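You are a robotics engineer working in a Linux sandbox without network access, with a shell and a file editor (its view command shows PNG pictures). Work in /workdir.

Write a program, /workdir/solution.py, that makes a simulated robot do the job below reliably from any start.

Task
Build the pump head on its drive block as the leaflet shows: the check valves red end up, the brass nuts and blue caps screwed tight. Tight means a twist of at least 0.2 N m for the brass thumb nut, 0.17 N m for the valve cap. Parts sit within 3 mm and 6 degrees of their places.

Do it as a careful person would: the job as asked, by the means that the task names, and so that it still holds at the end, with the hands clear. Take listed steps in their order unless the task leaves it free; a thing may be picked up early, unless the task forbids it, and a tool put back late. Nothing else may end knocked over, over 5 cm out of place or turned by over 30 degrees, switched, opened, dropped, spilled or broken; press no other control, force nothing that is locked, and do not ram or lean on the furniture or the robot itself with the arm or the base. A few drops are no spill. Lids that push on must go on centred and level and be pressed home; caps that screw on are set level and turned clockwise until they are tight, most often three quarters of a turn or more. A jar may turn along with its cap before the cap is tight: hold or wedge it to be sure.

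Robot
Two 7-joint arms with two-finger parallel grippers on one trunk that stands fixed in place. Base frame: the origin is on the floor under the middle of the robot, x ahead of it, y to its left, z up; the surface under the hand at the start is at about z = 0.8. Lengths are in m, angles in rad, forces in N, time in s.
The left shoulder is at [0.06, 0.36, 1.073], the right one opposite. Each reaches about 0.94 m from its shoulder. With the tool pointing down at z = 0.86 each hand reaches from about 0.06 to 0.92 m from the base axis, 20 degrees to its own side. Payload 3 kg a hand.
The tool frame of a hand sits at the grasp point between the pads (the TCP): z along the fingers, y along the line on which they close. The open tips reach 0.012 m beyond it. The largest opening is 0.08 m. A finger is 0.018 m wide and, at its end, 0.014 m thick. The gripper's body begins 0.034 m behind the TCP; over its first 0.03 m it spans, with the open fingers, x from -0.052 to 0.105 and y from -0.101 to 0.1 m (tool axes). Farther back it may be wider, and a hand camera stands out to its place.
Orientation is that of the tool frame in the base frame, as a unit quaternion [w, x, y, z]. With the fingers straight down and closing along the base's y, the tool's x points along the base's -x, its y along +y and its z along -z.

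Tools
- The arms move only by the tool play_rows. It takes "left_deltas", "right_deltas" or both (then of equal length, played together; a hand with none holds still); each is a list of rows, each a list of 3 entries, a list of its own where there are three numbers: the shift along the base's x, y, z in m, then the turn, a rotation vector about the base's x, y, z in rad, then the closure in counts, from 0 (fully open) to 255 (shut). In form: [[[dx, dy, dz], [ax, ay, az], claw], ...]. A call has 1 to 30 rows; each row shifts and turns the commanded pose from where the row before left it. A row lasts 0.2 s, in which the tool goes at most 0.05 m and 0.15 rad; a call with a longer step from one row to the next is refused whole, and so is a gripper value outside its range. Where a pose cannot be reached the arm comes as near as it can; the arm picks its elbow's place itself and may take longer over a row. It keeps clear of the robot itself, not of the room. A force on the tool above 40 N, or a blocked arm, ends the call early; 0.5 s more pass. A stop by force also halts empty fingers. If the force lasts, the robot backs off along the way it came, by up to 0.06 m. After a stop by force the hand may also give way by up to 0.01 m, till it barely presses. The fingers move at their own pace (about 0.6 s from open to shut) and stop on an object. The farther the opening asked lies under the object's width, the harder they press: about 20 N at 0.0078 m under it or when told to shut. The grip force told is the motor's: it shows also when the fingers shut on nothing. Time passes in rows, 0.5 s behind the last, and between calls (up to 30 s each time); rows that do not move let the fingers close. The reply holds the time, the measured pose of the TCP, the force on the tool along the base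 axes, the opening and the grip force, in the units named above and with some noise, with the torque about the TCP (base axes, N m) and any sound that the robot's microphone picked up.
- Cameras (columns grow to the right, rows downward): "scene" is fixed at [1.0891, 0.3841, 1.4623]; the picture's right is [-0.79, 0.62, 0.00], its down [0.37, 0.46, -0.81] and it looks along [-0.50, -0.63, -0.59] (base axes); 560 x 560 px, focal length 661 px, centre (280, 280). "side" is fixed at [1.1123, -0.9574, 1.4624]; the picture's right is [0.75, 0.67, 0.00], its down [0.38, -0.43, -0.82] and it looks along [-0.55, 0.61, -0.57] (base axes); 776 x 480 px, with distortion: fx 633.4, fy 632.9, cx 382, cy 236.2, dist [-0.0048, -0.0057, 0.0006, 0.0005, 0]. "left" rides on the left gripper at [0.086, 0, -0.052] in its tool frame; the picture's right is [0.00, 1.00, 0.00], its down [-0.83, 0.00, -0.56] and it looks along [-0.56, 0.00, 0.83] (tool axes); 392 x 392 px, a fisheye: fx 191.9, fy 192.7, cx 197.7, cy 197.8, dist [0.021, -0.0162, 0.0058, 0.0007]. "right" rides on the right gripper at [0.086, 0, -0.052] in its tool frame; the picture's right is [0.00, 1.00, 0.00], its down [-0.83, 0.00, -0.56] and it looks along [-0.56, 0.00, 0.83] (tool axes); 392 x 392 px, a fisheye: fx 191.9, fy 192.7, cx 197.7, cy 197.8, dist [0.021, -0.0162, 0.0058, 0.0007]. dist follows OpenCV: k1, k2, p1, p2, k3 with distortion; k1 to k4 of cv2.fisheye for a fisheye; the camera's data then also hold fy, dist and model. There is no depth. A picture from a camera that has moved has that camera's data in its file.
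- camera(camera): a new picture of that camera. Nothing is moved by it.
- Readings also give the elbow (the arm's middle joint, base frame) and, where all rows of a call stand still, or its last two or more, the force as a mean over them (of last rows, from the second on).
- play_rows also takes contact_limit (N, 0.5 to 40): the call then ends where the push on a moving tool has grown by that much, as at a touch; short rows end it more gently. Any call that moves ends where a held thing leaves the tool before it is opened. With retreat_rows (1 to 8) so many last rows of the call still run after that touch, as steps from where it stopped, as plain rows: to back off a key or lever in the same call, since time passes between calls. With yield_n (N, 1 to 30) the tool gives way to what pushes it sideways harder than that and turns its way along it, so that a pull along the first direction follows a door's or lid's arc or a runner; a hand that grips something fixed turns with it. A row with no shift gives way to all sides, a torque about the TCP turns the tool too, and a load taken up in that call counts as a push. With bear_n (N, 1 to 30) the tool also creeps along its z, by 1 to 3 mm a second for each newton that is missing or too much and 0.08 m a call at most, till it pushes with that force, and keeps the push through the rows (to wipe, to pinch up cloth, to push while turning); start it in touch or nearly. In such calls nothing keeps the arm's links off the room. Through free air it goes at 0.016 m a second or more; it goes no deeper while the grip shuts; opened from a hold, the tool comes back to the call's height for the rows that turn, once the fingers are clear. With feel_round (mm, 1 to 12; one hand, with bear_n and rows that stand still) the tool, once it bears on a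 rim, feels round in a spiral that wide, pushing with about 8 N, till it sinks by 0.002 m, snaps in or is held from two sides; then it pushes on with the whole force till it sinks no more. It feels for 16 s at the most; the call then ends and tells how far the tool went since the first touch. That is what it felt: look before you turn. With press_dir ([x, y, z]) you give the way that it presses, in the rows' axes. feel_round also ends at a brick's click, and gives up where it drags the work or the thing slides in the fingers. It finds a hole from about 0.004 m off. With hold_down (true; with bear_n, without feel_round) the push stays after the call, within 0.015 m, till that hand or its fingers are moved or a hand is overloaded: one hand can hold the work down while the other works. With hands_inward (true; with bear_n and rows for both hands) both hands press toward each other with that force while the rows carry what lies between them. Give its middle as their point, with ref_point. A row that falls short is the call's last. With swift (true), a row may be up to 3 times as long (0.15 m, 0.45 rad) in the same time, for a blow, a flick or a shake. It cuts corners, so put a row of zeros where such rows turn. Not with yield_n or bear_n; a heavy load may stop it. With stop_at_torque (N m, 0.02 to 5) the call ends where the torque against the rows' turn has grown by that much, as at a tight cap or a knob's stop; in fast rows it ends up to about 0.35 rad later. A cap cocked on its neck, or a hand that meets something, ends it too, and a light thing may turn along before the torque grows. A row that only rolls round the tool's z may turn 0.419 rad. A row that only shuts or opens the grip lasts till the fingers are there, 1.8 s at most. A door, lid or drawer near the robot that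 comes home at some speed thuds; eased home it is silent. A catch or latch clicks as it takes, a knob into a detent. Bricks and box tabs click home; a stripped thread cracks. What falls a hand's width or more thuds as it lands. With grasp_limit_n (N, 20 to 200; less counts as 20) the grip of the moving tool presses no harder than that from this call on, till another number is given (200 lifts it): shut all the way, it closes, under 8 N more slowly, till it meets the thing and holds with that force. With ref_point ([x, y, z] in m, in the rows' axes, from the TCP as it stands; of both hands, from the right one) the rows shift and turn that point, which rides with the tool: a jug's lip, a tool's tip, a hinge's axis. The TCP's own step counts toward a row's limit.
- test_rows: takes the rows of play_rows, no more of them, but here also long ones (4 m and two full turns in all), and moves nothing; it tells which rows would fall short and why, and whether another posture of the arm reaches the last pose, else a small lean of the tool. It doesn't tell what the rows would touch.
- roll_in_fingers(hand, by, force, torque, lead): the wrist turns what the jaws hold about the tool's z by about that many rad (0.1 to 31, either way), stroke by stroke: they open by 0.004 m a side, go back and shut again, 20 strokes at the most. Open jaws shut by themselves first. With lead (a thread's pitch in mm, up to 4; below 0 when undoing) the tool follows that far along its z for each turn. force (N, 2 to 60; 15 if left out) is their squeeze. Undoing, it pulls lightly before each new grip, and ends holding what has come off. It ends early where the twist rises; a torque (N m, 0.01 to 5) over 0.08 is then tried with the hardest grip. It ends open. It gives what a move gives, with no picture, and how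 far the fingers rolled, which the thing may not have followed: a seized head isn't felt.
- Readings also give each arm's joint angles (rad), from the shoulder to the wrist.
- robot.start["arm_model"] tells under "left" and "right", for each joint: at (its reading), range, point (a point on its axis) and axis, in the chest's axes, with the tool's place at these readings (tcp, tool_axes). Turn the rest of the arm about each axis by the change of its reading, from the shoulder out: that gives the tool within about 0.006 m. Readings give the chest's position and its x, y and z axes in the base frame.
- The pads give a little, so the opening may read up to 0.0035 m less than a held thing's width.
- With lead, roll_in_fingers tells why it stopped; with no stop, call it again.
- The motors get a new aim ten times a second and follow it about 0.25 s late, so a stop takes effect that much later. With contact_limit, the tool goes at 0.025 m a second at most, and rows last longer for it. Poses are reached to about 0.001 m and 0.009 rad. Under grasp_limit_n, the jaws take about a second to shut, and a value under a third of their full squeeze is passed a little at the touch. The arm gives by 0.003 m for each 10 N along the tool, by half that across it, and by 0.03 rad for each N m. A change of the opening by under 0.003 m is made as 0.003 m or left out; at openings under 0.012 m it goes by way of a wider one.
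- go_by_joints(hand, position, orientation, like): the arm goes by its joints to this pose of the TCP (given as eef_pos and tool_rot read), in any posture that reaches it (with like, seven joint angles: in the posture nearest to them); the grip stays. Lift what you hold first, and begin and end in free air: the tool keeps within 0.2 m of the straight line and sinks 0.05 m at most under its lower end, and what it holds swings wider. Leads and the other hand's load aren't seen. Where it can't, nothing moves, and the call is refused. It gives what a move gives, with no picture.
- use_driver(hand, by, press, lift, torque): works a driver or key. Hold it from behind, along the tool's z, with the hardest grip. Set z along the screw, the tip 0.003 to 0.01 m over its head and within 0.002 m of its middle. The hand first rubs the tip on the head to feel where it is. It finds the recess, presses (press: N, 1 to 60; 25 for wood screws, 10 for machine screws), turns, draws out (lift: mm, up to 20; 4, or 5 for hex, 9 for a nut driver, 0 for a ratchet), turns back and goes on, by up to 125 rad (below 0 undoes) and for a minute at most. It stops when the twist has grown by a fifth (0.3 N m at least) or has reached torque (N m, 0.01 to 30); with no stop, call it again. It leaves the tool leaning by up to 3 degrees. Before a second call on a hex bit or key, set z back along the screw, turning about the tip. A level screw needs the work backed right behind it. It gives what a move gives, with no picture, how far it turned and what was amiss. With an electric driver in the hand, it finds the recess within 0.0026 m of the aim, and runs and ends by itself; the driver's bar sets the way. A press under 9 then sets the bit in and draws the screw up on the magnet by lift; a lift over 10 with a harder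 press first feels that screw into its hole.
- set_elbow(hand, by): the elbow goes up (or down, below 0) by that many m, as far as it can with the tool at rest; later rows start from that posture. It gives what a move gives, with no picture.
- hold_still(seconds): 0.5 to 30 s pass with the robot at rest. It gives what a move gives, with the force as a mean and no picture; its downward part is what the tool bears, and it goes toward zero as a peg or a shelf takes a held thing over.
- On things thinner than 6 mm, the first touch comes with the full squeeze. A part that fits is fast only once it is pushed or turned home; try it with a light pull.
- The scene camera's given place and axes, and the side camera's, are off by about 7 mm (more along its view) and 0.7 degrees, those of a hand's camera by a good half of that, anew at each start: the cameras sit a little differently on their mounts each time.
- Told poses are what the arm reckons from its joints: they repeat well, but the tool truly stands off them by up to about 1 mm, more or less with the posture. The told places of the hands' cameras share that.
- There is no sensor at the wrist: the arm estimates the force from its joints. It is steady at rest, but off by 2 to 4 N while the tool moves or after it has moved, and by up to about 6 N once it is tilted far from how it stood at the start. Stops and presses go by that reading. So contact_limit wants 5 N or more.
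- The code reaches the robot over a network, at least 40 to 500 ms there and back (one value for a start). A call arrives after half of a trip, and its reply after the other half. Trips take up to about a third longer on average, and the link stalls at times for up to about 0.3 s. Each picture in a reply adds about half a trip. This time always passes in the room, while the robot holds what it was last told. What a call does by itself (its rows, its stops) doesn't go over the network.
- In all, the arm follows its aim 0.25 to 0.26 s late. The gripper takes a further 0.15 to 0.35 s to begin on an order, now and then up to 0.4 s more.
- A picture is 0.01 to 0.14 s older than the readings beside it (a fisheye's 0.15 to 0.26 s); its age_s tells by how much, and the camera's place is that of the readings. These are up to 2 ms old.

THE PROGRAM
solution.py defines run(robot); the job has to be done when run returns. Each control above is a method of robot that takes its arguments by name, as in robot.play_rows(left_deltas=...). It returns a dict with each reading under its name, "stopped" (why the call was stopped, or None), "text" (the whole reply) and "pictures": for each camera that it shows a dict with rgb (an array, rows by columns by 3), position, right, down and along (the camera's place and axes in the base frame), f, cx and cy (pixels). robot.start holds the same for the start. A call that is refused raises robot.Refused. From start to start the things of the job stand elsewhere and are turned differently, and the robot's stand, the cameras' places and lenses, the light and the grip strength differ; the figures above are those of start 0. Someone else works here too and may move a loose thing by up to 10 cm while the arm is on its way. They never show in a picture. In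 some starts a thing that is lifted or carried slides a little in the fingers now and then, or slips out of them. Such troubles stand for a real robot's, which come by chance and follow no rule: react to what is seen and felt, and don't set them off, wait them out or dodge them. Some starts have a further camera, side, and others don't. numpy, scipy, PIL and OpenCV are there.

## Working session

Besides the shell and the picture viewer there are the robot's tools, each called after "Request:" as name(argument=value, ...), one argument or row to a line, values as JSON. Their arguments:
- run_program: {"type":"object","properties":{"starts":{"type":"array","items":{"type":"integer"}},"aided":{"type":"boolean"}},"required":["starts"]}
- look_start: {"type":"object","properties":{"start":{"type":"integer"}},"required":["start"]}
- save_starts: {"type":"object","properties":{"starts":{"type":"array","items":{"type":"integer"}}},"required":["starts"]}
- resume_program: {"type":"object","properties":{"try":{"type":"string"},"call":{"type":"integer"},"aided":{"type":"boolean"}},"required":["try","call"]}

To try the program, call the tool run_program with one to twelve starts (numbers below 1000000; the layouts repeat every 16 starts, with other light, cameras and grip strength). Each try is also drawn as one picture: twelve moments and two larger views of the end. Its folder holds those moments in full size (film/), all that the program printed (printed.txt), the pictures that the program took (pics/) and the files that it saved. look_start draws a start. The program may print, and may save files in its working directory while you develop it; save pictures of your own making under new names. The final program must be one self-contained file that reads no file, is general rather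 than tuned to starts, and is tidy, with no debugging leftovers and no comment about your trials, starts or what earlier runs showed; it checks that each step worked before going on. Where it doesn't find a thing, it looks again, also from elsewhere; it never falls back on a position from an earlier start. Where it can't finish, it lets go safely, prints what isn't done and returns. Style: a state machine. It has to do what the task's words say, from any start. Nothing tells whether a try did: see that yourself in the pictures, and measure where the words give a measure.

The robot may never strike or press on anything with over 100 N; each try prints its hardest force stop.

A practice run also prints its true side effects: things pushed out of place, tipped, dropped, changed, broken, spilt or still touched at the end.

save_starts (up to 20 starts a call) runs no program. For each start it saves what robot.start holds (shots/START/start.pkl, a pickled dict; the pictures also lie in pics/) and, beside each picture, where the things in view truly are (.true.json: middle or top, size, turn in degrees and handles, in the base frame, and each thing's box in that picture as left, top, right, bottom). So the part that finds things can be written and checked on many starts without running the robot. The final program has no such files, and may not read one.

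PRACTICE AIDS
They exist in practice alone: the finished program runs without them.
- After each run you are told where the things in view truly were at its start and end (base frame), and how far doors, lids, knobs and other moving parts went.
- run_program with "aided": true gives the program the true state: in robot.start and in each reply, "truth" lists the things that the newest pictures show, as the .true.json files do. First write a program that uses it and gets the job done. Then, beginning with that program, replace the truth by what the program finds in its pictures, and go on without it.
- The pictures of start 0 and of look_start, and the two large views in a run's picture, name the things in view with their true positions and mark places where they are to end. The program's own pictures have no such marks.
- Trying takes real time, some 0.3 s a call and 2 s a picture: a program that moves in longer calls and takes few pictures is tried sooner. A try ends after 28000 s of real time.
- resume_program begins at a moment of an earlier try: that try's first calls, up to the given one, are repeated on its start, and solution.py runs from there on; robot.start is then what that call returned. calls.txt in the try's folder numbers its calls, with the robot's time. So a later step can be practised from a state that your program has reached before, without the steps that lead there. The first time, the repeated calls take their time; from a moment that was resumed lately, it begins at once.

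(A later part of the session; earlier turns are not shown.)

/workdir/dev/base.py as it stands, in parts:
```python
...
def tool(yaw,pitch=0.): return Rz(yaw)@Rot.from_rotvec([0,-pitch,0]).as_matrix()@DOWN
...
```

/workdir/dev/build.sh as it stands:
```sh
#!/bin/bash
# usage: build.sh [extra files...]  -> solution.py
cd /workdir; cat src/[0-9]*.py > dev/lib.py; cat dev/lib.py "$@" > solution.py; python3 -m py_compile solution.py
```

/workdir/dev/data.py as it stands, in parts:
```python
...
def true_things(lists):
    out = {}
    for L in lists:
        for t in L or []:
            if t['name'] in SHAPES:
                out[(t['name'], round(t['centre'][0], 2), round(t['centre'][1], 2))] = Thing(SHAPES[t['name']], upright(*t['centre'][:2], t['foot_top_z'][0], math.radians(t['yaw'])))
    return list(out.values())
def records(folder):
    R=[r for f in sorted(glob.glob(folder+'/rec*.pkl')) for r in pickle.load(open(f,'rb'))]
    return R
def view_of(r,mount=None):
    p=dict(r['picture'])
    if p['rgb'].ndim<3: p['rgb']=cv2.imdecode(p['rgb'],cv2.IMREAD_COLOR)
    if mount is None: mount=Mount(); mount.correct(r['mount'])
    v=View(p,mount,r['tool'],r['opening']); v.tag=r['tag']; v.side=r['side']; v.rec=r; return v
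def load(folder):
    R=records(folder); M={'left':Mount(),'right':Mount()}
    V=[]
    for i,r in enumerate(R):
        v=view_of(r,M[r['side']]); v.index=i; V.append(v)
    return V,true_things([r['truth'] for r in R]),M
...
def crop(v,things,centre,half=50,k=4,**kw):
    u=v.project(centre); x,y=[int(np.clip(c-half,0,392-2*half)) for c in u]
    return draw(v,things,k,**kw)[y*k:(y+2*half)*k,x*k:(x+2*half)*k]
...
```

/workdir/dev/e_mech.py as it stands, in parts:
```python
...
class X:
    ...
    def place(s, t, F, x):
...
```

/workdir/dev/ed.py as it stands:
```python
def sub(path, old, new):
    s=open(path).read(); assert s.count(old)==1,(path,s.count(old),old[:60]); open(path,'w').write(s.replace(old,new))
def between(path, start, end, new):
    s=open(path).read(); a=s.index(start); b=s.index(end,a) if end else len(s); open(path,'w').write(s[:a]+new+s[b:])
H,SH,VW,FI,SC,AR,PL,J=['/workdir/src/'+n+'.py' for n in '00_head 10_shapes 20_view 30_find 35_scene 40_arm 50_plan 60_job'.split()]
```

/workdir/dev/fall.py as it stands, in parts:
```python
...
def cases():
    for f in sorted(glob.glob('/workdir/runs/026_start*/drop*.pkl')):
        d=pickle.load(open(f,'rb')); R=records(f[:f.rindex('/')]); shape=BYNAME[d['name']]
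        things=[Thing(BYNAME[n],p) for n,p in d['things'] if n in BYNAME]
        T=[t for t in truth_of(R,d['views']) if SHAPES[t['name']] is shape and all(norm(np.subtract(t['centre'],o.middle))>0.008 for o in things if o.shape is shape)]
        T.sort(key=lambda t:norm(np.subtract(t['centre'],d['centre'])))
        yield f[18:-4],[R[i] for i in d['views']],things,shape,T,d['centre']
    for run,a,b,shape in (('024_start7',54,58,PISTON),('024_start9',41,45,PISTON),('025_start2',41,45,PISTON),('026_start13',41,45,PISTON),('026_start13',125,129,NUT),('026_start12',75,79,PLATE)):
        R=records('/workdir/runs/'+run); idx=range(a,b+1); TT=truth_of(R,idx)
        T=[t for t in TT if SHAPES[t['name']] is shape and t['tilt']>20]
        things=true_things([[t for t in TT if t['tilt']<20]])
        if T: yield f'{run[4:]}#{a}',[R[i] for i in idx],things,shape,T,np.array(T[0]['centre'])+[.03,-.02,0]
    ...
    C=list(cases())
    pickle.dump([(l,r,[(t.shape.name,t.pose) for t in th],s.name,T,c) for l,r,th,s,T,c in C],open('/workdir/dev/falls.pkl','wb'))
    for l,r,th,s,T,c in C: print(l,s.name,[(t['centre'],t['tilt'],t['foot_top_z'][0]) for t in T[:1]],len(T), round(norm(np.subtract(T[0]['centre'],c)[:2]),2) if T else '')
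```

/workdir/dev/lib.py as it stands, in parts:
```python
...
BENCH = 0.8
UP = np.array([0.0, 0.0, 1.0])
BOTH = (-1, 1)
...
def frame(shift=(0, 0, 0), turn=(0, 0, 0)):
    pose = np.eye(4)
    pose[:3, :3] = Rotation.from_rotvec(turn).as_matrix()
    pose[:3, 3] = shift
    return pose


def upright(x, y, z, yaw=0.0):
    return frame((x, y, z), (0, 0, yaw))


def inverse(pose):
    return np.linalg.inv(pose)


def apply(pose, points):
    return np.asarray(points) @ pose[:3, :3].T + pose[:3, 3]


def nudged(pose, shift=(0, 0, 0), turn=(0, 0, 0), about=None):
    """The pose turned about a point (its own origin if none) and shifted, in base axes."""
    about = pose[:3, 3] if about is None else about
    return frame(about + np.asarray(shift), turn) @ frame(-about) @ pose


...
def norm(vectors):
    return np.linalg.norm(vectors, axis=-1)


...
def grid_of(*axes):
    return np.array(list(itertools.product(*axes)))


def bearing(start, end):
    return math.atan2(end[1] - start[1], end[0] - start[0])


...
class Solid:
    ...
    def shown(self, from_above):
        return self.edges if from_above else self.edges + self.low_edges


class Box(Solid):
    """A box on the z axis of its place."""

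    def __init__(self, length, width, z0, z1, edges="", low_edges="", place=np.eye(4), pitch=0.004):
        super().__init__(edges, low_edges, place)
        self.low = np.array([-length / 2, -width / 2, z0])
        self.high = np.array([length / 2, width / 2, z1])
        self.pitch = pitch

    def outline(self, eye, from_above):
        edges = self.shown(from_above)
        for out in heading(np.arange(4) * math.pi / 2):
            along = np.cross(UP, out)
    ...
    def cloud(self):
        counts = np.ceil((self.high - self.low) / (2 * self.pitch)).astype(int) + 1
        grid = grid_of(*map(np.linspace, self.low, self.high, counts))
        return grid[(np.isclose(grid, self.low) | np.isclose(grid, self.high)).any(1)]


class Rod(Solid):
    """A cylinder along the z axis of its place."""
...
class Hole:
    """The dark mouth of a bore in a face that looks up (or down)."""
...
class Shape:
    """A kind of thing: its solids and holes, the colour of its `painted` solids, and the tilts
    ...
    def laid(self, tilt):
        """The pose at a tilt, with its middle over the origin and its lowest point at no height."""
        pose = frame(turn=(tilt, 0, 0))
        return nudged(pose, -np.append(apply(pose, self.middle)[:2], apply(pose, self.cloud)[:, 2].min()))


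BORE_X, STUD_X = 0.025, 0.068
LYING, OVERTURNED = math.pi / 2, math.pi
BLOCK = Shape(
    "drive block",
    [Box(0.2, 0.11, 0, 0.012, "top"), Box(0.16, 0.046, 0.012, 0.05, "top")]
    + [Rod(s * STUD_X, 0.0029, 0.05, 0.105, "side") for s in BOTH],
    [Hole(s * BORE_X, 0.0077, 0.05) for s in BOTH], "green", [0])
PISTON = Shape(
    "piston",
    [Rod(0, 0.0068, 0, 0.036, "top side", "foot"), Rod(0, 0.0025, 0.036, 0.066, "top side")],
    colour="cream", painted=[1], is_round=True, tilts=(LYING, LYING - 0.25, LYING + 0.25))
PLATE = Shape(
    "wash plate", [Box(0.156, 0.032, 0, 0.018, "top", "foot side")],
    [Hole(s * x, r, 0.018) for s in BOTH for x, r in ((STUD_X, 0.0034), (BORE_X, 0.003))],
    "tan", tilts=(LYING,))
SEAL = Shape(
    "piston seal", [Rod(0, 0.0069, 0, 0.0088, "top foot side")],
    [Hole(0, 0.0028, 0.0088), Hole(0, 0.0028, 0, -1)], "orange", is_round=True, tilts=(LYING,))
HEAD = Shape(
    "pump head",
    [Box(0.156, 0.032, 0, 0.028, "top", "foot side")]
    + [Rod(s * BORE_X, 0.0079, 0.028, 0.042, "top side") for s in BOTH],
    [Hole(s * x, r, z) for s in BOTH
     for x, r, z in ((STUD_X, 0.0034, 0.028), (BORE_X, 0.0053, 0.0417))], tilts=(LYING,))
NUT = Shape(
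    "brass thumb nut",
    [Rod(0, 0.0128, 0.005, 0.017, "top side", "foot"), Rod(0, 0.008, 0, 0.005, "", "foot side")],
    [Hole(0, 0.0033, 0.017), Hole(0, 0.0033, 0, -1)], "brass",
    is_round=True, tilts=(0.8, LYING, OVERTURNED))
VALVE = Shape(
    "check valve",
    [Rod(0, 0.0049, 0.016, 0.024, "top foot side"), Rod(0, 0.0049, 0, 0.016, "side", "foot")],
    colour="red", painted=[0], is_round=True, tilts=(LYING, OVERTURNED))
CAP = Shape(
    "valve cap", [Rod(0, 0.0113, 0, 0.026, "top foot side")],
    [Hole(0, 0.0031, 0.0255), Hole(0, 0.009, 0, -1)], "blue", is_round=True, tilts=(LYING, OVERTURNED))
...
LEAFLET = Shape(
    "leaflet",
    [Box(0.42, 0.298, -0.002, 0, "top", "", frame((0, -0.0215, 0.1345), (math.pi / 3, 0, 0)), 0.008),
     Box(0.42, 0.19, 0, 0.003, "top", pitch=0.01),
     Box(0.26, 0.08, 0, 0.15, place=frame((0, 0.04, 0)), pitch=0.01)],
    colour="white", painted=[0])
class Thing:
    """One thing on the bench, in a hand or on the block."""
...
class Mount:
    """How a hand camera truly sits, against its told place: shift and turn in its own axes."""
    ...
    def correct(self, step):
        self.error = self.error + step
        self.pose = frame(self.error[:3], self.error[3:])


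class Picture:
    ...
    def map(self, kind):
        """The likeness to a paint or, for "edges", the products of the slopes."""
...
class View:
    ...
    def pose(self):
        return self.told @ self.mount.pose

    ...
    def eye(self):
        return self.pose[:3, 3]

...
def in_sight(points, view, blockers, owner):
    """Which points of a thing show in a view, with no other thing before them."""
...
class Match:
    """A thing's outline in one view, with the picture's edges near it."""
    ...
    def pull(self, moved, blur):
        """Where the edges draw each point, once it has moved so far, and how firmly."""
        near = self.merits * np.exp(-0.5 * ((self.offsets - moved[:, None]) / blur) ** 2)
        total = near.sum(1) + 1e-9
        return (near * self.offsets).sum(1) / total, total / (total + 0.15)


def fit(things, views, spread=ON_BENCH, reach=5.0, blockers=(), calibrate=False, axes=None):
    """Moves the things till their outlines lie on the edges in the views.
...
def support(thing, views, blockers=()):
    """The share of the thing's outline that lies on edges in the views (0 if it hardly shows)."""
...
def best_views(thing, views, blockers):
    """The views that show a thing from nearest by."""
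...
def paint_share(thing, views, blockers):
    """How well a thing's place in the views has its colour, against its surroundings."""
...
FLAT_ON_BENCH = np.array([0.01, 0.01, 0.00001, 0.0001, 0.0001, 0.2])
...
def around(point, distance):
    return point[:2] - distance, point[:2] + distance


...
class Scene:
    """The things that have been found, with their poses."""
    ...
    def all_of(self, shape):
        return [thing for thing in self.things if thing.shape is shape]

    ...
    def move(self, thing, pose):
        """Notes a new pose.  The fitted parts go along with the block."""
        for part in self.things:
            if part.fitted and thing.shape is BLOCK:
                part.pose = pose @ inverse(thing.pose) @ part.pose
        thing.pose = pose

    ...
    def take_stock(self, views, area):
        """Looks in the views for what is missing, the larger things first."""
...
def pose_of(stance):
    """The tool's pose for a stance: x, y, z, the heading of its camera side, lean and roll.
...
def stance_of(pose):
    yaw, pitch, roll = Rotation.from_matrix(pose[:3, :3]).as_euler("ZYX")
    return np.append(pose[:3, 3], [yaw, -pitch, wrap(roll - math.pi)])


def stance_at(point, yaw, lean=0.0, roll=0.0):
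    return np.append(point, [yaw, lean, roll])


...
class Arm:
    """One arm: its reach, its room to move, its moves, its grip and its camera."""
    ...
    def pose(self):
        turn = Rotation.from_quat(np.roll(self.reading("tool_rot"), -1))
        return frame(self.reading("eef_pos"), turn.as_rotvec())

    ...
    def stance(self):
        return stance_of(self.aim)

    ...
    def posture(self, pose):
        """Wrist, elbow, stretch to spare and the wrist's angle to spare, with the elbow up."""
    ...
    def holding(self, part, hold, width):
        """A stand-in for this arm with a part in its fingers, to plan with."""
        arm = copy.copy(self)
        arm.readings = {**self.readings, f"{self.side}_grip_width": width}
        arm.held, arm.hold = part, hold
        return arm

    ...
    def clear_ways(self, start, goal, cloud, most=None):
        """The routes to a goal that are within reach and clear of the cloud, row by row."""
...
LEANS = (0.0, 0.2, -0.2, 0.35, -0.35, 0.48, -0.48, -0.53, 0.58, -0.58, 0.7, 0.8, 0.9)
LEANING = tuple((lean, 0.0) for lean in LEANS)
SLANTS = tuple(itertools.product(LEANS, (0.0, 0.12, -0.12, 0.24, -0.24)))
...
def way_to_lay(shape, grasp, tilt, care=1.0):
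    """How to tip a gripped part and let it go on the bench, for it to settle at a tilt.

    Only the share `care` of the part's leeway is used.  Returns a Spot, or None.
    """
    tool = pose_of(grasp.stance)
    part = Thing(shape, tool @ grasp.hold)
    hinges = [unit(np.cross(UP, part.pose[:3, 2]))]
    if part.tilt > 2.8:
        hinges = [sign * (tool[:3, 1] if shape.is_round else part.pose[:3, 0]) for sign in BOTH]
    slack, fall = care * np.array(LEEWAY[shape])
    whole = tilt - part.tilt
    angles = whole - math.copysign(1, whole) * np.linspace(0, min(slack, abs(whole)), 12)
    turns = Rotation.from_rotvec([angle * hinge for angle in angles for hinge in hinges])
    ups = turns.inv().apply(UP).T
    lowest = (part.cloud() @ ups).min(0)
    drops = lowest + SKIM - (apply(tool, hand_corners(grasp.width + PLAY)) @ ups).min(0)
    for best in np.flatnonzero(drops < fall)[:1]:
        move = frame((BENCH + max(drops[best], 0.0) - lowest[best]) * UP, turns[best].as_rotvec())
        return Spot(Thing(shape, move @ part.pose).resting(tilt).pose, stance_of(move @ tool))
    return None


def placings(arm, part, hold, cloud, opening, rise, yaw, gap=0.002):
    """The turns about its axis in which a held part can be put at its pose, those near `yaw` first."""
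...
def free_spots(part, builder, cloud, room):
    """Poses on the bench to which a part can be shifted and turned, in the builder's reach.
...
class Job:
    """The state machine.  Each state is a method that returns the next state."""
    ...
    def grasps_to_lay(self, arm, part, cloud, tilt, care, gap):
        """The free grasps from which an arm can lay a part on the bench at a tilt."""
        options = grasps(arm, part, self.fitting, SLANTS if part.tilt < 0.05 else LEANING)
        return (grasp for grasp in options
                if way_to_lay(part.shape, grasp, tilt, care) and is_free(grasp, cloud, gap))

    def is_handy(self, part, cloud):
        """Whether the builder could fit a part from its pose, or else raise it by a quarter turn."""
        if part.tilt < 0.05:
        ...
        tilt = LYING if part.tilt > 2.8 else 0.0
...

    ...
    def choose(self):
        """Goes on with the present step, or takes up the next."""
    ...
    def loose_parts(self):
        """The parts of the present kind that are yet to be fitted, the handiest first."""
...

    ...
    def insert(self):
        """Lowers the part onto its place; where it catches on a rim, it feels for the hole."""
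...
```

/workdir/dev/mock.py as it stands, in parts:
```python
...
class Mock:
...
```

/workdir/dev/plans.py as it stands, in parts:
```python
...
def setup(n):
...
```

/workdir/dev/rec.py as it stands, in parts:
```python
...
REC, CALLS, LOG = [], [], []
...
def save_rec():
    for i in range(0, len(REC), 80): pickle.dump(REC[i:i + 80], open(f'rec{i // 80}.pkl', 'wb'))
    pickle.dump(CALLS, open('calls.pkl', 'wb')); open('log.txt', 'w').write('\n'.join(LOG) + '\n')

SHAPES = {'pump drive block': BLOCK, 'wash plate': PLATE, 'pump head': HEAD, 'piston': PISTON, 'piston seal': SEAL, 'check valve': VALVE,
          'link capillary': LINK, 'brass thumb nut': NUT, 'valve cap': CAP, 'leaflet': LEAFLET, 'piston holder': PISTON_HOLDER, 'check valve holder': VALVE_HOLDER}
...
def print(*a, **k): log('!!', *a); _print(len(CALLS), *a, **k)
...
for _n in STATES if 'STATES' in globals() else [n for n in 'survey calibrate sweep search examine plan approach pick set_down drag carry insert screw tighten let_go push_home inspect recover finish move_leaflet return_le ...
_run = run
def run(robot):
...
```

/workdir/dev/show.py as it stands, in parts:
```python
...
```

View /workdir/v/a.png

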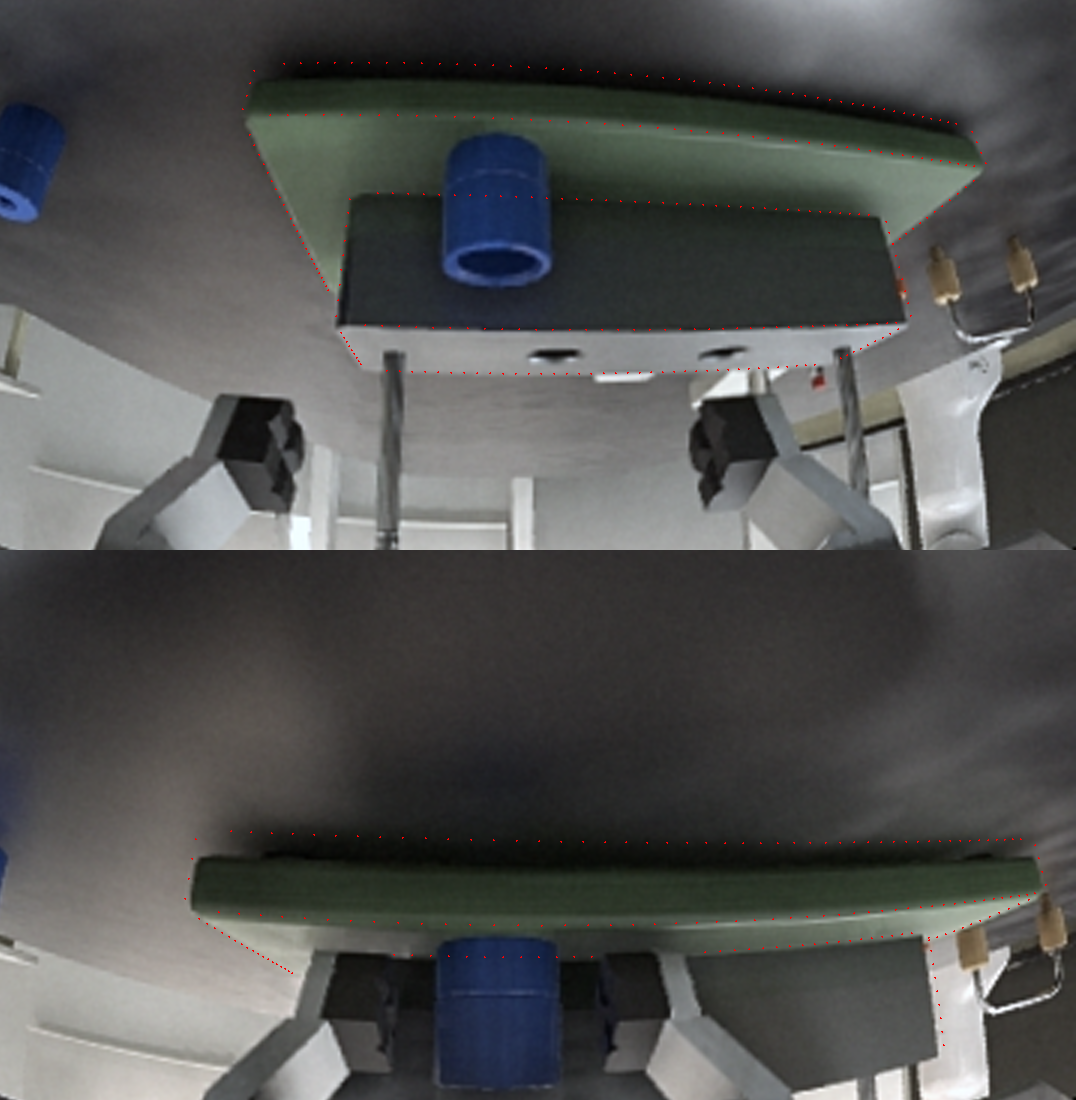

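```bash
cd /workdir && export OMP_NUM_THREADS=1 && cat > /tmp/a.py <<'E'
import sys; sys.path.insert(0,'/workdir/dev')
from data import *
runs=sys.argv[1:]
D=[]
for run in runs:
    R=pickle.load(open(f'/workdir/runs/{run}/rec0.pkl','rb'))
    n=next(i for i,r in enumerate(R) if r['tag'] not in('survey','calibrate','sweep'))
    D.append((R[:n],true_things([r['truth'] for r in R[:n]])))
for z,sh in ((0.012,0),(0.013,0),(0.014,0),(0.015,0),(0.0145,0.001),(0.015,0.001)):
    S=Shape('b',[Box(0.2-sh, 0.11-sh, 0, z, "top"), Box(0.16, 0.046, z, 0.05, "top")]+ [Rod(s * STUD_X, 0.0029, 0.05, 0.105, "side") for s in BOTH],[Hole(s * BORE_X, 0.0077, 0.05) for s in BOTH], "green", [0])
    sup=[];E=[];EB=[];SP=[]
    for R,T in D:
        B=[t for t in T if t.shape is BLOCK][0]; others=[t for t in T if t is not B]
        for side in ('right','left'):
            M=Mount(); M.correct([r for r in R if r['side']==side][-1]['mount'])
            V=[view_of(r,M) for r in R if r['side']==side]; C=[v for v in V if v.tag=='calibrate']
            b=Thing(S,B.pose.copy())
            for reach in (9,4): fit([b],C,FLAT_ON_BENCH,reach,others,calibrate=True)
            sup.append(support(b,C,others)); EB.append((b.middle-B.middle)*1e3)
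            W=[v for v in V if v.tag!='survey']
            for t in others:
                if t.shape in (NUT,CAP,HEAD,PLATE,SEAL):
                    vs=best_views(t,W,T)
                    if len(vs)>2 and norm(vs[0].eye-t.middle)<.3:
                        x=Thing(t.shape,t.pose.copy()); fit([x],vs,np.array([.003,.003,.003,.002,.002,.05]),4,[o for o in T if o is not t]); E.append((x.middle-t.middle)*1e3); SP.append(support(x,vs,[o for o in T if o is not t]))
    E=np.array(E); EB=np.array(EB)
    print(z,sh,'support %.3f'%np.mean(sup),'block rms',np.sqrt((EB**2).mean(0)).round(2),'parts mean',E.mean(0).round(2),'rms',np.sqrt((E**2).mean(0)).round(2),'%.3f'%np.mean(SP),len(E),flush=True)
E
(timeout 550 python3 /tmp/a.py 026_start{0,1,3,4,5} > /tmp/p1.txt 2>&1 & timeout 550 python3 /tmp/a.py 026_start{6,8,11,12,13} > /tmp/p2.txt 2>&1; wait; cat /tmp/p1.txt /tmp/p2.txt | cut -c1-260)
```

```text
0.012 0 support 0.733 block rms [0.53 0.35 0.  ] parts mean [-0.04  0.33  0.07] rms [0.69 0.73 0.71] 0.743 63
0.013 0 support 0.731 block rms [0.53 0.35 0.  ] parts mean [-0.07  0.39  0.46] rms [0.7  0.72 0.82] 0.743 62
0.014 0 support 0.723 block rms [0.55 0.35 0.  ] parts mean [-0.1   0.41  0.83] rms [0.7  0.73 1.09] 0.742 62
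0.015 0 support 0.707 block rms [0.6  0.36 0.  ] parts mean [-0.12  0.41  1.19] rms [0.74 0.73 1.41] 0.741 62
0.0145 0.001 support 0.727 block rms [0.58 0.34 0.  ] parts mean [-0.16  0.18  0.53] rms [0.67 0.64 0.85] 0.740 62
0.015 0.001 support 0.721 block rms [0.6  0.34 0.  ] parts mean [-0.17  0.18  0.71] rms [0.67 0.63 0.98] 0.740 62
0.012 0 support 0.735 block rms [0.76 0.52 0.  ] parts mean [-0.36  0.26  0.11] rms [0.86 0.69 0.49] 0.753 56
0.013 0 support 0.734 block rms [0.75 0.52 0.  ] parts mean [-0.39  0.24  0.5 ] rms [0.87 0.7  0.69] 0.753 56
0.014 0 support 0.727 block rms [0.75 0.52 0.  ] parts mean [-0.42  0.21  0.9 ] rms [0.9  0.71 1.03] 0.752 56
0.015 0 support 0.710 block rms [0.75 0.53 0.  ] parts mean [-0.45  0.16  1.27] rms [0.93 0.71 1.38] 0.749 56
0.0145 0.001 support 0.733 block rms [0.73 0.46 0.  ] parts mean [-0.51  0.07  0.57] rms [0.9  0.64 0.75] 0.752 56
0.015 0.001 support 0.726 block rms [0.73 0.46 0.  ] parts mean [-0.53  0.06  0.77] rms [0.93 0.64 0.91] 0.751 56
```

```bash
cd /workdir && export OMP_NUM_THREADS=1 && cat > /tmp/a.py <<'E'
import sys; sys.path.insert(0,'/workdir/dev')
from data import *
from mock import Mock
m=Mock(0); a=Arm(m,'right',dict(m.start))
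print(a.roll_range, m.start['arm_model']['right']['range'])
for t in m.start['truth']:
    if 'holder' in t['name']: print(t['name'],t['size'])
for lean in (0.8,1.03,1.45):
  print('lean',lean)
  for x,y in ((0.45,-0.36),(0.55,-0.36),(0.65,-0.36),(0.75,-0.36),(0.55,-0.1),(0.7,-0.1),(0.55,0.15),(0.44,0.3)):
    out=bearing(a.shoulder,(x,y))
    s=''
    for k in range(-12,12):
        w,e,st,an=a.posture(pose_of(stance_at((x,y,.82),out+k*math.tau/24,lean)))
        s+= '#' if st>.008 and an>.12 else ('r' if st<=.008 else 'a')
    print((x,y),s[:12],s[12:])
E
python3 /tmp/a.py; ls dev/*.py | tr '\n' ' '; sed -n 1,40p dev/k1.py
```

```text
[-3.64774, 2.07694] [[-2.86234, 2.86234], [-1.72788, 1.72788], [-2.86234, 2.86234], [0.10472, 3.03687], [-2.86234, 2.86234], [-0.57596, 3.12414], [-3.64774, 2.07694]]
piston holder [0.189, 0.04, 0.02]
piston holder [0.189, 0.04, 0.02]
piston holder [0.189, 0.04, 0.02]
piston holder [0.189, 0.04, 0.02]
lean 0.8
(0.45, -0.36) ############ ############
(0.55, -0.36) ############ ############
(0.65, -0.36) ############ a###########
(0.75, -0.36) rrrr######## aa#######rrr
(0.55, -0.1) ############ a###########
(0.7, -0.1) rrrr######## aa#######rrr
(0.55, 0.15) rrrrr####### aa######rrrr
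(0.44, 0.3) rrrrrr###### aa#####rrrrr
lean 1.03
(0.45, -0.36) ############ ############
(0.55, -0.36) ############ ############
(0.65, -0.36) rr########## ###########r
(0.75, -0.36) rrrrr####### ########rrrr
(0.55, -0.1) ############ ############
(0.7, -0.1) rrrrr####### ########rrrr
(0.55, 0.15) rrrrr####### ########rrrr
(0.44, 0.3) rrrrrr###### #######rrrrr
lean 1.45
(0.45, -0.36) ###########r rr##########
(0.55, -0.36) ############ ############
(0.65, -0.36) rrrr######## #########rrr
(0.75, -0.36) rrrrrr###### #######rrrrr
(0.55, -0.1) rrr######### ##########rr
(0.7, -0.1) rrrrrr###### #######rrrrr
(0.55, 0.15) rrrrrr###### #######rrrrr
(0.44, 0.3) rrrrrrr##### ######rrrrrr
dev/aided.py dev/base.py dev/blind.py dev/calls.py dev/d1.py dev/d2.py dev/d3.py dev/data.py dev/dropdata.py dev/dropper.py dev/e_cap.py dev/e_far.py dev/e_hand.py dev/e_high.py dev/e_mech.py dev/e_noise.py dev/e_nut.py dev/e_sem.py dev/ed.py dev/f1.py dev/f2.py dev/f3.py dev/f4.py dev/f5.py dev/fall.py dev/far.py dev/g1.py dev/h1.py dev/k1.py dev/k2.py dev/keys.py dev/lib.py dev/m0.py dev/mock.py dev/ortho.py dev/p1.py dev/p2.py dev/plans.py dev/rec.py dev/s1.py dev/s2.py dev/s3.py dev/show.py dev/skip.py dev/t1.py dev/t2.py dev/tail.py dev/top.py dev/v1.py dev/z1.py import sys; sys.path.insert(0,'/workdir/dev')
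from data import *
S=pickle.load(open('shots/1/start.pkl','rb'))
class Rb: start=S
def fk(side,q):
    m=S['arm_model'][side]; T=np.eye(4); P=[]; A=[]
    for i in range(7):
        p=np.add(m['point'][i],S['chest position']); a=np.array(m['axis'][i])
        P.append(apply(T,p)); A.append(T[:3,:3]@a)
        T=T@frame(p,a*(q[i]-m['at'][i]))@frame(-p)
    return np.array(P),np.array(A),apply(T,np.add(m['tcp'],S['chest position']))
C=pickle.load(open('runs/024_start1/calls.pkl','rb'))
T=true_things([c['reply'].get('truth') for c in C[:20]]); L=[t for t in T if t.shape is LEAFLET][0]
print(L.pose)
R=records('runs/024_start1'); 
M={'left':Mount(),'right':Mount()}
for k in M: M[k].correct([r for r in R if r['side']==k and r['tag']=='calibrate'][0]['mount'])
V=[view_of(r,M[r['side']]) for r in R[:8]]
lf=find_leaflet(V,WORK_AREA); print(lf.pose); cl=lf.cloud()
for i in (34,36,38,41,43):
    c=C[i]; q=c['reply']['left_joint angles']; P,A,tcp=fk('left',q)
    arm=Arm(Rb,'left',c['reply']); w,e,st,an=arm.posture(c['pose'])
    print(i,'wrist',P[5],w,'elbow',P[3],e,c['reply']['left_elbow'],'stretch',round(st,3),'room',arm.room(stance_of(c['pose']),cl,0.08))
    if i==43:
        print(P); print(A); print(tcp)
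        d=line_gap(cl,P[3],P[5]); k=d.argmin(); print(d[k],cl[k]); ax=A[4]; 
        loc=cl-P[5]; X=ax; Y=A[5]; Z=np.cross(X,Y); loc=np.c_[loc@X,loc@Y,loc@Z]; print(loc[np.argsort(d)[:8]], (P[3]-P[5])@np.c_[X,Y,Z])
print('----')
c=C[43]; p=c['aim'].copy(); arm=Arm(Rb,'left',c['reply'])
for k,(d,t,_) in enumerate(c['args']['left_deltas']):
    p=nudged(p,d,t); w,e,st,an=arm.posture(p)
    if k>17 or k%4==0: print(k+1,stance_of(p).round(3),w.round(3),round(st,3),round(line_gap(cl,w,e).min(),3))
print(c['reply']['text'][-700:])
```

```bash
cd /workdir && export OMP_NUM_THREADS=1 && dev/build.sh dev/rec.py && cat > /tmp/a.py <<'E'
import sys; sys.path.insert(0,'/workdir/dev')
from plans import *
import itertools, collections
np.set_printoptions(precision=3,suppress=True)
j=setup(0); j.arm=j.arms[1]; j.steps=j.steps[8:]; j.choose()
p=j.loose_parts()[0]; p.pose=S.upright(.6985,-.1465,.8,math.radians(68.7))@S.VALVE.laid(S.LYING); j.part=p
cloud=j.scene.cloud(p)
g=next(j.grasps_to_lay(j.arms[1],p,j.scene.cloud(),0.0,.4,.003)); print(g.stance)
way=S.way_to_lay(p.shape,g,0.0,.4); print(way.stance)
arm=g.arm.holding(p,g.hold,g.width); hold=S.inverse(S.pose_of(way.stance))@way.pose
for k,pose in enumerate(itertools.islice(S.free_spots(S.Thing(p.shape,way.pose),j.builder,cloud,.12),0,400,12)):
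    T=list(S.placings(arm,S.Thing(p.shape,pose),hold,cloud,g.width+S.PLAY,.07,g.stance[3],.008))
    r=''
    if T:
        q=pose@S.upright(0,0,0,T[0]); st=S.stance_of(q@S.inverse(hold)); r=(j.is_handy(S.Thing(p.shape,q),cloud), st, bool(next(arm.clear_ways(g.stance,st,cloud,12),None)))
    print(pose[:2,3],len(T),r)
E
python3 /tmp/a.py
```

```text
[ 0.708 -0.15   0.817 -0.372 -0.48   0.   ]
[-0.678  0.39   0.824 -0.372  1.033  0.   ]
[0.44 0.3 ] 11 (True, array([ 0.43 ,  0.304,  0.824, -0.372,  1.033,  0.   ]), True)
[0.48 0.28] 11 (True, array([ 0.47 ,  0.284,  0.824, -0.372,  1.033,  0.   ]), True)
[0.52 0.24] 12 (True, array([ 0.51 ,  0.244,  0.824, -0.372,  1.033,  0.   ]), True)
[0.52 0.18] 6 (True, array([ 0.51 ,  0.184,  0.824, -0.372,  1.033,  0.   ]), True)
[0.44 0.02] 6 (True, array([ 0.43 ,  0.024,  0.824, -0.372,  1.033,  0.   ]), True)
[0.56 0.18] 5 (True, array([ 0.55 ,  0.184,  0.824, -0.372,  1.033,  0.   ]), True)
[0.52 0.02] 0 
[ 0.46 -0.22] 2 (True, array([ 0.45 , -0.216,  0.824, -0.372,  1.033,  0.   ]), True)
[ 0.48 -0.32] 1 (False, array([ 0.471, -0.313,  0.824, -0.634,  1.033,  0.   ]), False)
[ 0.6  -0.12] 0 
[ 0.66 -0.08] 0 
[ 0.74 -0.16] 0 
[ 0.74 -0.08] 1 (True, array([ 0.742, -0.091,  0.824,  1.723,  1.033,  0.   ]), False)
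[ 0.64 -0.6 ] 4 (True, array([ 0.641, -0.589,  0.824, -1.681,  1.033, -0.   ]), True)
[ 0.58 -0.6 ] 4 (True, array([ 0.584, -0.59 ,  0.824, -1.943,  1.033, -0.   ]), True)
[ 0.6  -0.52] 3 (True, array([ 0.599, -0.531,  0.824,  1.461,  1.033,  0.   ]), True)
[ 0.58 -0.5 ] 2 (True, array([ 0.584, -0.51 ,  0.824,  1.984,  1.033,  0.   ]), True)
[ 0.82 -0.24] 0 
[ 0.72 -0.32] 0 
[ 0.72 -0.52] 4 (True, array([ 0.711, -0.527,  0.824,  0.675,  1.033,  0.   ]), True)
[ 0.72 -0.5 ] 3 (True, array([ 0.713, -0.509,  0.824,  0.937,  1.033,  0.   ]), True)
[ 0.72 -0.46] 2 (True, array([ 0.716, -0.47 ,  0.824,  1.199,  1.033,  0.   ]), True)
[ 0.8  -0.56] 5 (True, array([ 0.789, -0.559,  0.824, -0.11 ,  1.033,  0.   ]), True)
```

```bash
cd /workdir && export OMP_NUM_THREADS=1 && python3 - <<'E'
import sys; sys.path.insert(0,'dev')
from ed import *
sub(SH,'''    """A box on the z axis of its place."""

    def __init__(self, length, width, z0, z1, edges="", low_edges="", place=np.eye(4), pitch=0.004):
''','''    """A box on the z axis of its place.  Its top face may lie by a `crown` over its rounded edges."""

    def __init__(self, length, width, z0, z1, edges="", low_edges="", place=np.eye(4), pitch=0.004, crown=0.0):
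''')
sub(SH,"""        self.pitch = pitch

    def outline(self, eye, from_above):
        edges = self.shown(from_above)
        for out in heading""","""        self.pitch, self.crown = pitch, crown

    def outline(self, eye, from_above):
        edges = self.shown(from_above)
        for out in heading""")
sub(SH,"""        counts = np.ceil((self.high - self.low) / (2 * self.pitch)).astype(int) + 1
        grid = grid_of(*map(np.linspace, self.low, self.high, counts))
        return grid[(np.isclose(grid, self.low) | np.isclose(grid, self.high)).any(1)]
""","""        low, high = self.low, self.high + self.crown * UP
        grid = grid_of(*map(np.linspace, low, high, np.ceil((high - low) / (2 * self.pitch)).astype(int) + 1))
        return grid[(np.isclose(grid, low) | np.isclose(grid, high)).any(1)]
""")
sub(SH,'''Box(0.2, 0.11, 0, 0.012, "top"), Box''','''Box(0.2, 0.11, 0, 0.012, "top", crown=0.003), Box''')
sub(PL,"""        move = frame((BENCH + max(drops[best], 0.0) - lowest[best]) * UP, turns[best].as_rotvec())
""","""        move = nudged(np.eye(4), turn=turns[best].as_rotvec(), about=part.middle * [1, 1, 0])
        move[2, 3] = BENCH + max(drops[best], 0.0) - lowest[best]
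""")
sub(PL,"""    for best in np.flatnonzero(drops < fall)[:1]:
""","""    for best in np.flatnonzero((drops < fall) & (tool[:3, 2] @ ups < -math.cos(MOST_LEAN)))[:1]:
""")
sub(PL,"""LEANING = tuple(""","""MOST_LEAN = 1.42
LEANING = tuple(""")
sub('dev/rec.py',"""_run = run""","""STOCKS = []
_take = Scene.take_stock
def _rec_take(self, views, area):
    STOCKS.append(dict(call=len(CALLS), tag=Arm.tag, views=[v.index for v in views], area=area, astray=[s.name for s in self.astray],
                       things=[(t.shape.name, t.pose.copy(), t.fitted, t.held, t.doubtful) for t in self.things]))
    return _take(self, views, area)
Scene.take_stock = _rec_take
PLANS = []
_plan = Job.plan
def plan(self):
    PLANS.append(dict(call=len(CALLS), steps=len(self.steps), fitting=self.fitting.shape.name, x=self.x, builder=self.builder.side, readings={k: v for k, v in self.arms[0].readings.items() if k not in ('pictures', 'truth')},
                      things=[(t.shape.name, t.pose.copy(), t.fitted, t.held, t.doubtful) for t in self.things] if 0 else [(t.shape.name, t.pose.copy(), t.fitted, t.held, t.doubtful) for t in self.scene.things]))
    return _plan(self)
Job.plan = plan
_run = run""")
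sub('dev/rec.py',"""things=[(t.shape.name, t.pose.copy(), t.fitted, t.held, t.doubtful) for t in self.things] if 0 else [""","things=[")
sub('dev/rec.py',"""    pickle.dump(CALLS, open('calls.pkl', 'wb'));""","""    pickle.dump((STOCKS, PLANS), open('moments.pkl', 'wb')); pickle.dump(CALLS, open('calls.pkl', 'wb'));""")
sub('dev/fall.py',"""('024_start7',54,58,PISTON),""","""('027_start16',41,45,PISTON),('027_start16',46,49,PISTON),('027_start16',50,54,PISTON),('027_start20',41,45,PISTON),('027_start20',46,49,PISTON),('024_start7',54,58,PISTON),""")
E
dev/build.sh dev/rec.py && python3 dev/fall.py | grep -c . && cat > dev/f6.py <<'E'
import sys,time; sys.path.insert(0,'/workdir/dev')
from data import *
BY={s.name:s for s in SHAPES.values()}
C=pickle.load(open('/workdir/dev/falls.pkl','rb'))
def parts(t,V,B):
    out=[[],[]]
    for v in V:
        P,al,o,d=t.shape.outline(apply(inverse(t.pose),v.eye)); sh=in_sight(apply(t.pose,P),v,B,t); m=Match(t,v,B,2.0); w=m.pull(np.zeros(len(m.pixels)),.7)[1]
        rod=np.hypot(*P[sh][:,:2].T)<.003
        out[0]+=list(w[~rod]); out[1]+=list(w[rod])
    return [np.mean(o) if len(o)>3 else 0 for o in out]
for l,r,th,s,T,c in C:
    if s!='piston': continue
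    shape=BY[s]; V=[view_of(x) for x in r]
    sc=Scene(); sc.things=[Thing(BY[n],p) for n,p in th]
    if not sc.all_of(LEAFLET): sc.things.append(Thing(LEAFLET,upright(2,2,.8)))
    if not sc.all_of(BLOCK): sc.things.append(Thing(BLOCK,upright(2,3,.8)))
    sc.astray={shape}; sc.missing=lambda:[shape]; got=[]; lib.note=lambda k,sh,f: got.extend(f); known=list(sc.things)
    sc.take_stock(V,around(np.array(c),.2))
    def d(t): return min((norm(np.subtract(x['centre'],t.middle)) for x in T),default=9)
    rows=[]
    for f in got:
        t=f.thing
        if t.tilt<.5: continue
        vs=best_views(t,V,[sc.leaflet]); b,ro=parts(t,vs,[sc.leaflet]); PISTON.colour='cream'; cr=paint_share(t,vs,[sc.leaflet]); PISTON.colour='white'; wh=paint_share(t,vs,[sc.leaflet]); PISTON.colour='cream'
        rows.append((math.sqrt(b*ro),f"m{f.merit:.2f} b{b:.2f} r{ro:.2f} c{cr:.2f} w{wh:.2f} d{d(t)*1e3:.0f}",d(t)<.003))
    rows.sort(reverse=True)
    print(l,[x[1] for x in rows if x[2]][:2],'|',[x[1] for x in rows if not x[2]][:3],flush=True)
E
timeout 500 python3 dev/f6.py
```

```text
38
start10/drop12 ['m0.57 b0.43 r0.74 c0.55 w0.74 d0', 'm0.48 b0.35 r0.78 c0.53 w0.84 d1'] | ['m0.56 b0.46 r0.69 c0.55 w0.68 d4', 'm0.50 b0.31 r0.71 c0.54 w0.83 d4', 'm0.18 b0.30 r0.55 c0.03 w0.32 d146']
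start10/drop13 ['m0.51 b0.29 r0.69 c0.58 w0.83 d2', 'm0.00 b0.22 r0.59 c0.00 w0.72 d3'] | ['m0.38 b0.33 r0.38 c0.38 w0.56 d5', 'm0.14 b0.25 r0.49 c0.01 w0.58 d143', 'm0.00 b0.20 r0.50 c0.00 w0.79 d6']
start14/drop12 ['m0.54 b0.43 r0.78 c0.66 w0.84 d1', 'm0.58 b0.43 r0.76 c0.66 w0.85 d1'] | ['m0.00 b0.52 r0.50 c0.00 w0.27 d145', 'm0.50 b0.26 r0.79 c0.58 w0.78 d6', 'm0.00 b0.55 r0.36 c0.00 w0.17 d146']
start14/drop13 ['m0.58 b0.42 r0.76 c0.65 w0.84 d1', 'm0.54 b0.42 r0.76 c0.64 w0.83 d1'] | ['m0.21 b0.34 r0.47 c0.05 w0.24 d177', 'm0.25 b0.33 r0.42 c0.10 w0.39 d170', 'm0.00 b0.35 r0.35 c0.05 w0.41 d175']
start3/drop12 [] | ['m0.06 b0.32 r0.37 c0.00 w0.13 d180', 'm0.07 b0.23 r0.44 c0.00 w0.40 d247', 'm0.06 b0.31 r0.31 c0.00 w0.30 d202']
start3/drop13 [] | ['m0.09 b0.32 r0.28 c0.00 w0.47 d231', 'm0.07 b0.20 r0.44 c0.00 w0.43 d192', 'm0.06 b0.25 r0.31 c0.00 w0.10 d190']
start8/drop12 ['m0.50 b0.39 r0.67 c0.43 w0.57 d1', 'm0.00 b0.24 r0.68 c0.00 w0.59 d1'] | ['m0.00 b0.32 r0.49 c0.36 w0.51 d4', 'm0.00 b0.33 r0.45 c0.35 w0.56 d3', 'm0.07 b0.22 r0.59 c0.00 w0.55 d5']
start8/drop13 [] | ['m0.07 b0.30 r0.43 c0.00 w0.53 d265', 'm0.07 b0.20 r0.58 c0.00 w0.60 d266', 'm0.06 b0.29 r0.37 c0.00 w0.00 d236']
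start16#41 ['m0.60 b0.41 r0.71 c0.72 w0.83 d2', 'm0.60 b0.41 r0.71 c0.71 w0.82 d1'] | ['m0.22 b0.33 r0.64 c0.02 w0.52 d4', 'm0.36 b0.33 r0.38 c0.30 w0.31 d10', 'm0.00 b0.23 r0.56 c0.00 w0.70 d103']
start16#46 ['m0.00 b0.34 r0.54 c0.11 w0.64 d2'] | ['m0.33 b0.37 r0.71 c0.11 w0.63 d4', 'm0.00 b0.39 r0.43 c0.00 w0.07 d238', 'm0.00 b0.37 r0.33 c0.00 w0.00 d173']
start16#50 ['m0.52 b0.53 r0.74 c0.38 w0.77 d1', 'm0.51 b0.48 r0.74 c0.39 w0.78 d3'] | ['m0.00 b0.45 r0.40 c0.19 w0.45 d11', 'm0.29 b0.38 r0.34 c0.12 w0.34 d247', 'm0.00 b0.30 r0.41 c0.00 w0.64 d6']
start20#41 ['m0.42 b0.53 r0.71 c0.25 w0.61 d1', 'm0.45 b0.53 r0.70 c0.25 w0.61 d1'] | ['m0.13 b0.37 r0.47 c0.01 w0.30 d198', 'm0.13 b0.30 r0.54 c0.01 w0.31 d189', 'm0.05 b0.23 r0.62 c0.00 w0.72 d189']
start20#46 ['m0.45 b0.50 r0.64 c0.28 w0.53 d1', 'm0.00 b0.12 r0.56 c0.00 w0.32 d3'] | ['m0.41 b0.38 r0.63 c0.36 w0.20 d396', 'm0.00 b0.37 r0.64 c0.00 w0.00 d278', 'm0.38 b0.54 r0.44 c0.25 w0.19 d289']
start7#54 ['m0.46 b0.55 r0.63 c0.30 w0.38 d1', 'm0.46 b0.54 r0.63 c0.30 w0.38 d1'] | ['m0.06 b0.41 r0.59 c0.00 w0.60 d242', 'm0.00 b0.33 r0.57 c0.00 w0.31 d8', 'm0.37 b0.45 r0.35 c0.30 w0.40 d4']
start9#41 ['m0.57 b0.44 r0.69 c0.65 w0.70 d1', 'm0.00 b0.41 r0.61 c0.65 w0.69 d2'] | ['m0.51 b0.47 r0.51 c0.48 w0.73 d209', 'm0.46 b0.39 r0.57 c0.45 w0.70 d214', 'm0.41 b0.55 r0.36 c0.37 w0.43 d229']
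start2#41 ['m0.55 b0.38 r0.73 c0.55 w0.77 d1', 'm0.52 b0.33 r0.72 c0.54 w0.86 d2'] | ['m0.00 b0.23 r0.83 c0.57 w0.82 d157', 'm0.00 b0.27 r0.62 c0.00 w0.32 d128', 'm0.00 b0.41 r0.38 c0.77 w0.03 d178']
start13#41 ['m0.56 b0.46 r0.75 c0.54 w0.79 d1', 'm0.57 b0.46 r0.76 c0.54 w0.79 d1'] | ['m0.00 b0.30 r0.66 c0.00 w0.00 d244', 'm0.00 b0.24 r0.69 c0.00 w0.82 d5', 'm0.00 b0.21 r0.67 c0.00 w0.81 d4']
```

```bash
cd /workdir && export OMP_NUM_THREADS=1 && cat > /tmp/a.py <<'E'
import sys; sys.path.insert(0,'/workdir/dev')
from data import *
rows=[]
for run,idx,p in (('027_start16',(46,47,48,49),upright(.6425,-.1695,.8,math.radians(93))@PISTON.laid(LYING)),('027_start20',(46,47,48,49),None),('027_start20',(53,54,58,59),0)):
    R=records('/workdir/runs/'+run); row=[]
    for i in idx:
        t=[x for x in R[i]['truth'] if x['name']=='piston' and x['tilt']>45][0]; print(t)
        c=np.array(t['centre']); v=view_of(R[i])
        best=max((Thing(PISTON,upright(*c[:2],c[2]-.0068,math.radians(t['yaw'])+k*math.pi/2)@PISTON.laid(LYING)) for k in range(4)),key=lambda th:support(th,[v]))
        row.append(cv2.resize(crop(v,[best],c,50 if p is not 0 else 90,4),(380,380)))
    rows.append(np.hstack(row))
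cv2.imwrite('v/a.png',np.vstack(rows))
E
python3 -W ignore /tmp/a.py | head -3
```

```text
{'name': 'piston', 'centre': [0.642, -0.169, 0.807], 'size': [0.014, 0.014, 0.066], 'yaw': 93.0, 'tilt': 90, 'foot_top_z': [0.797, 0.817]}
{'name': 'piston', 'centre': [0.642, -0.169, 0.807], 'size': [0.014, 0.014, 0.066], 'yaw': 93.0, 'tilt': 90, 'foot_top_z': [0.797, 0.817]}
{'name': 'piston', 'centre': [0.642, -0.169, 0.807], 'size': [0.014, 0.014, 0.066], 'yaw': 93.0, 'tilt': 90, 'foot_top_z': [0.797, 0.817]}
```

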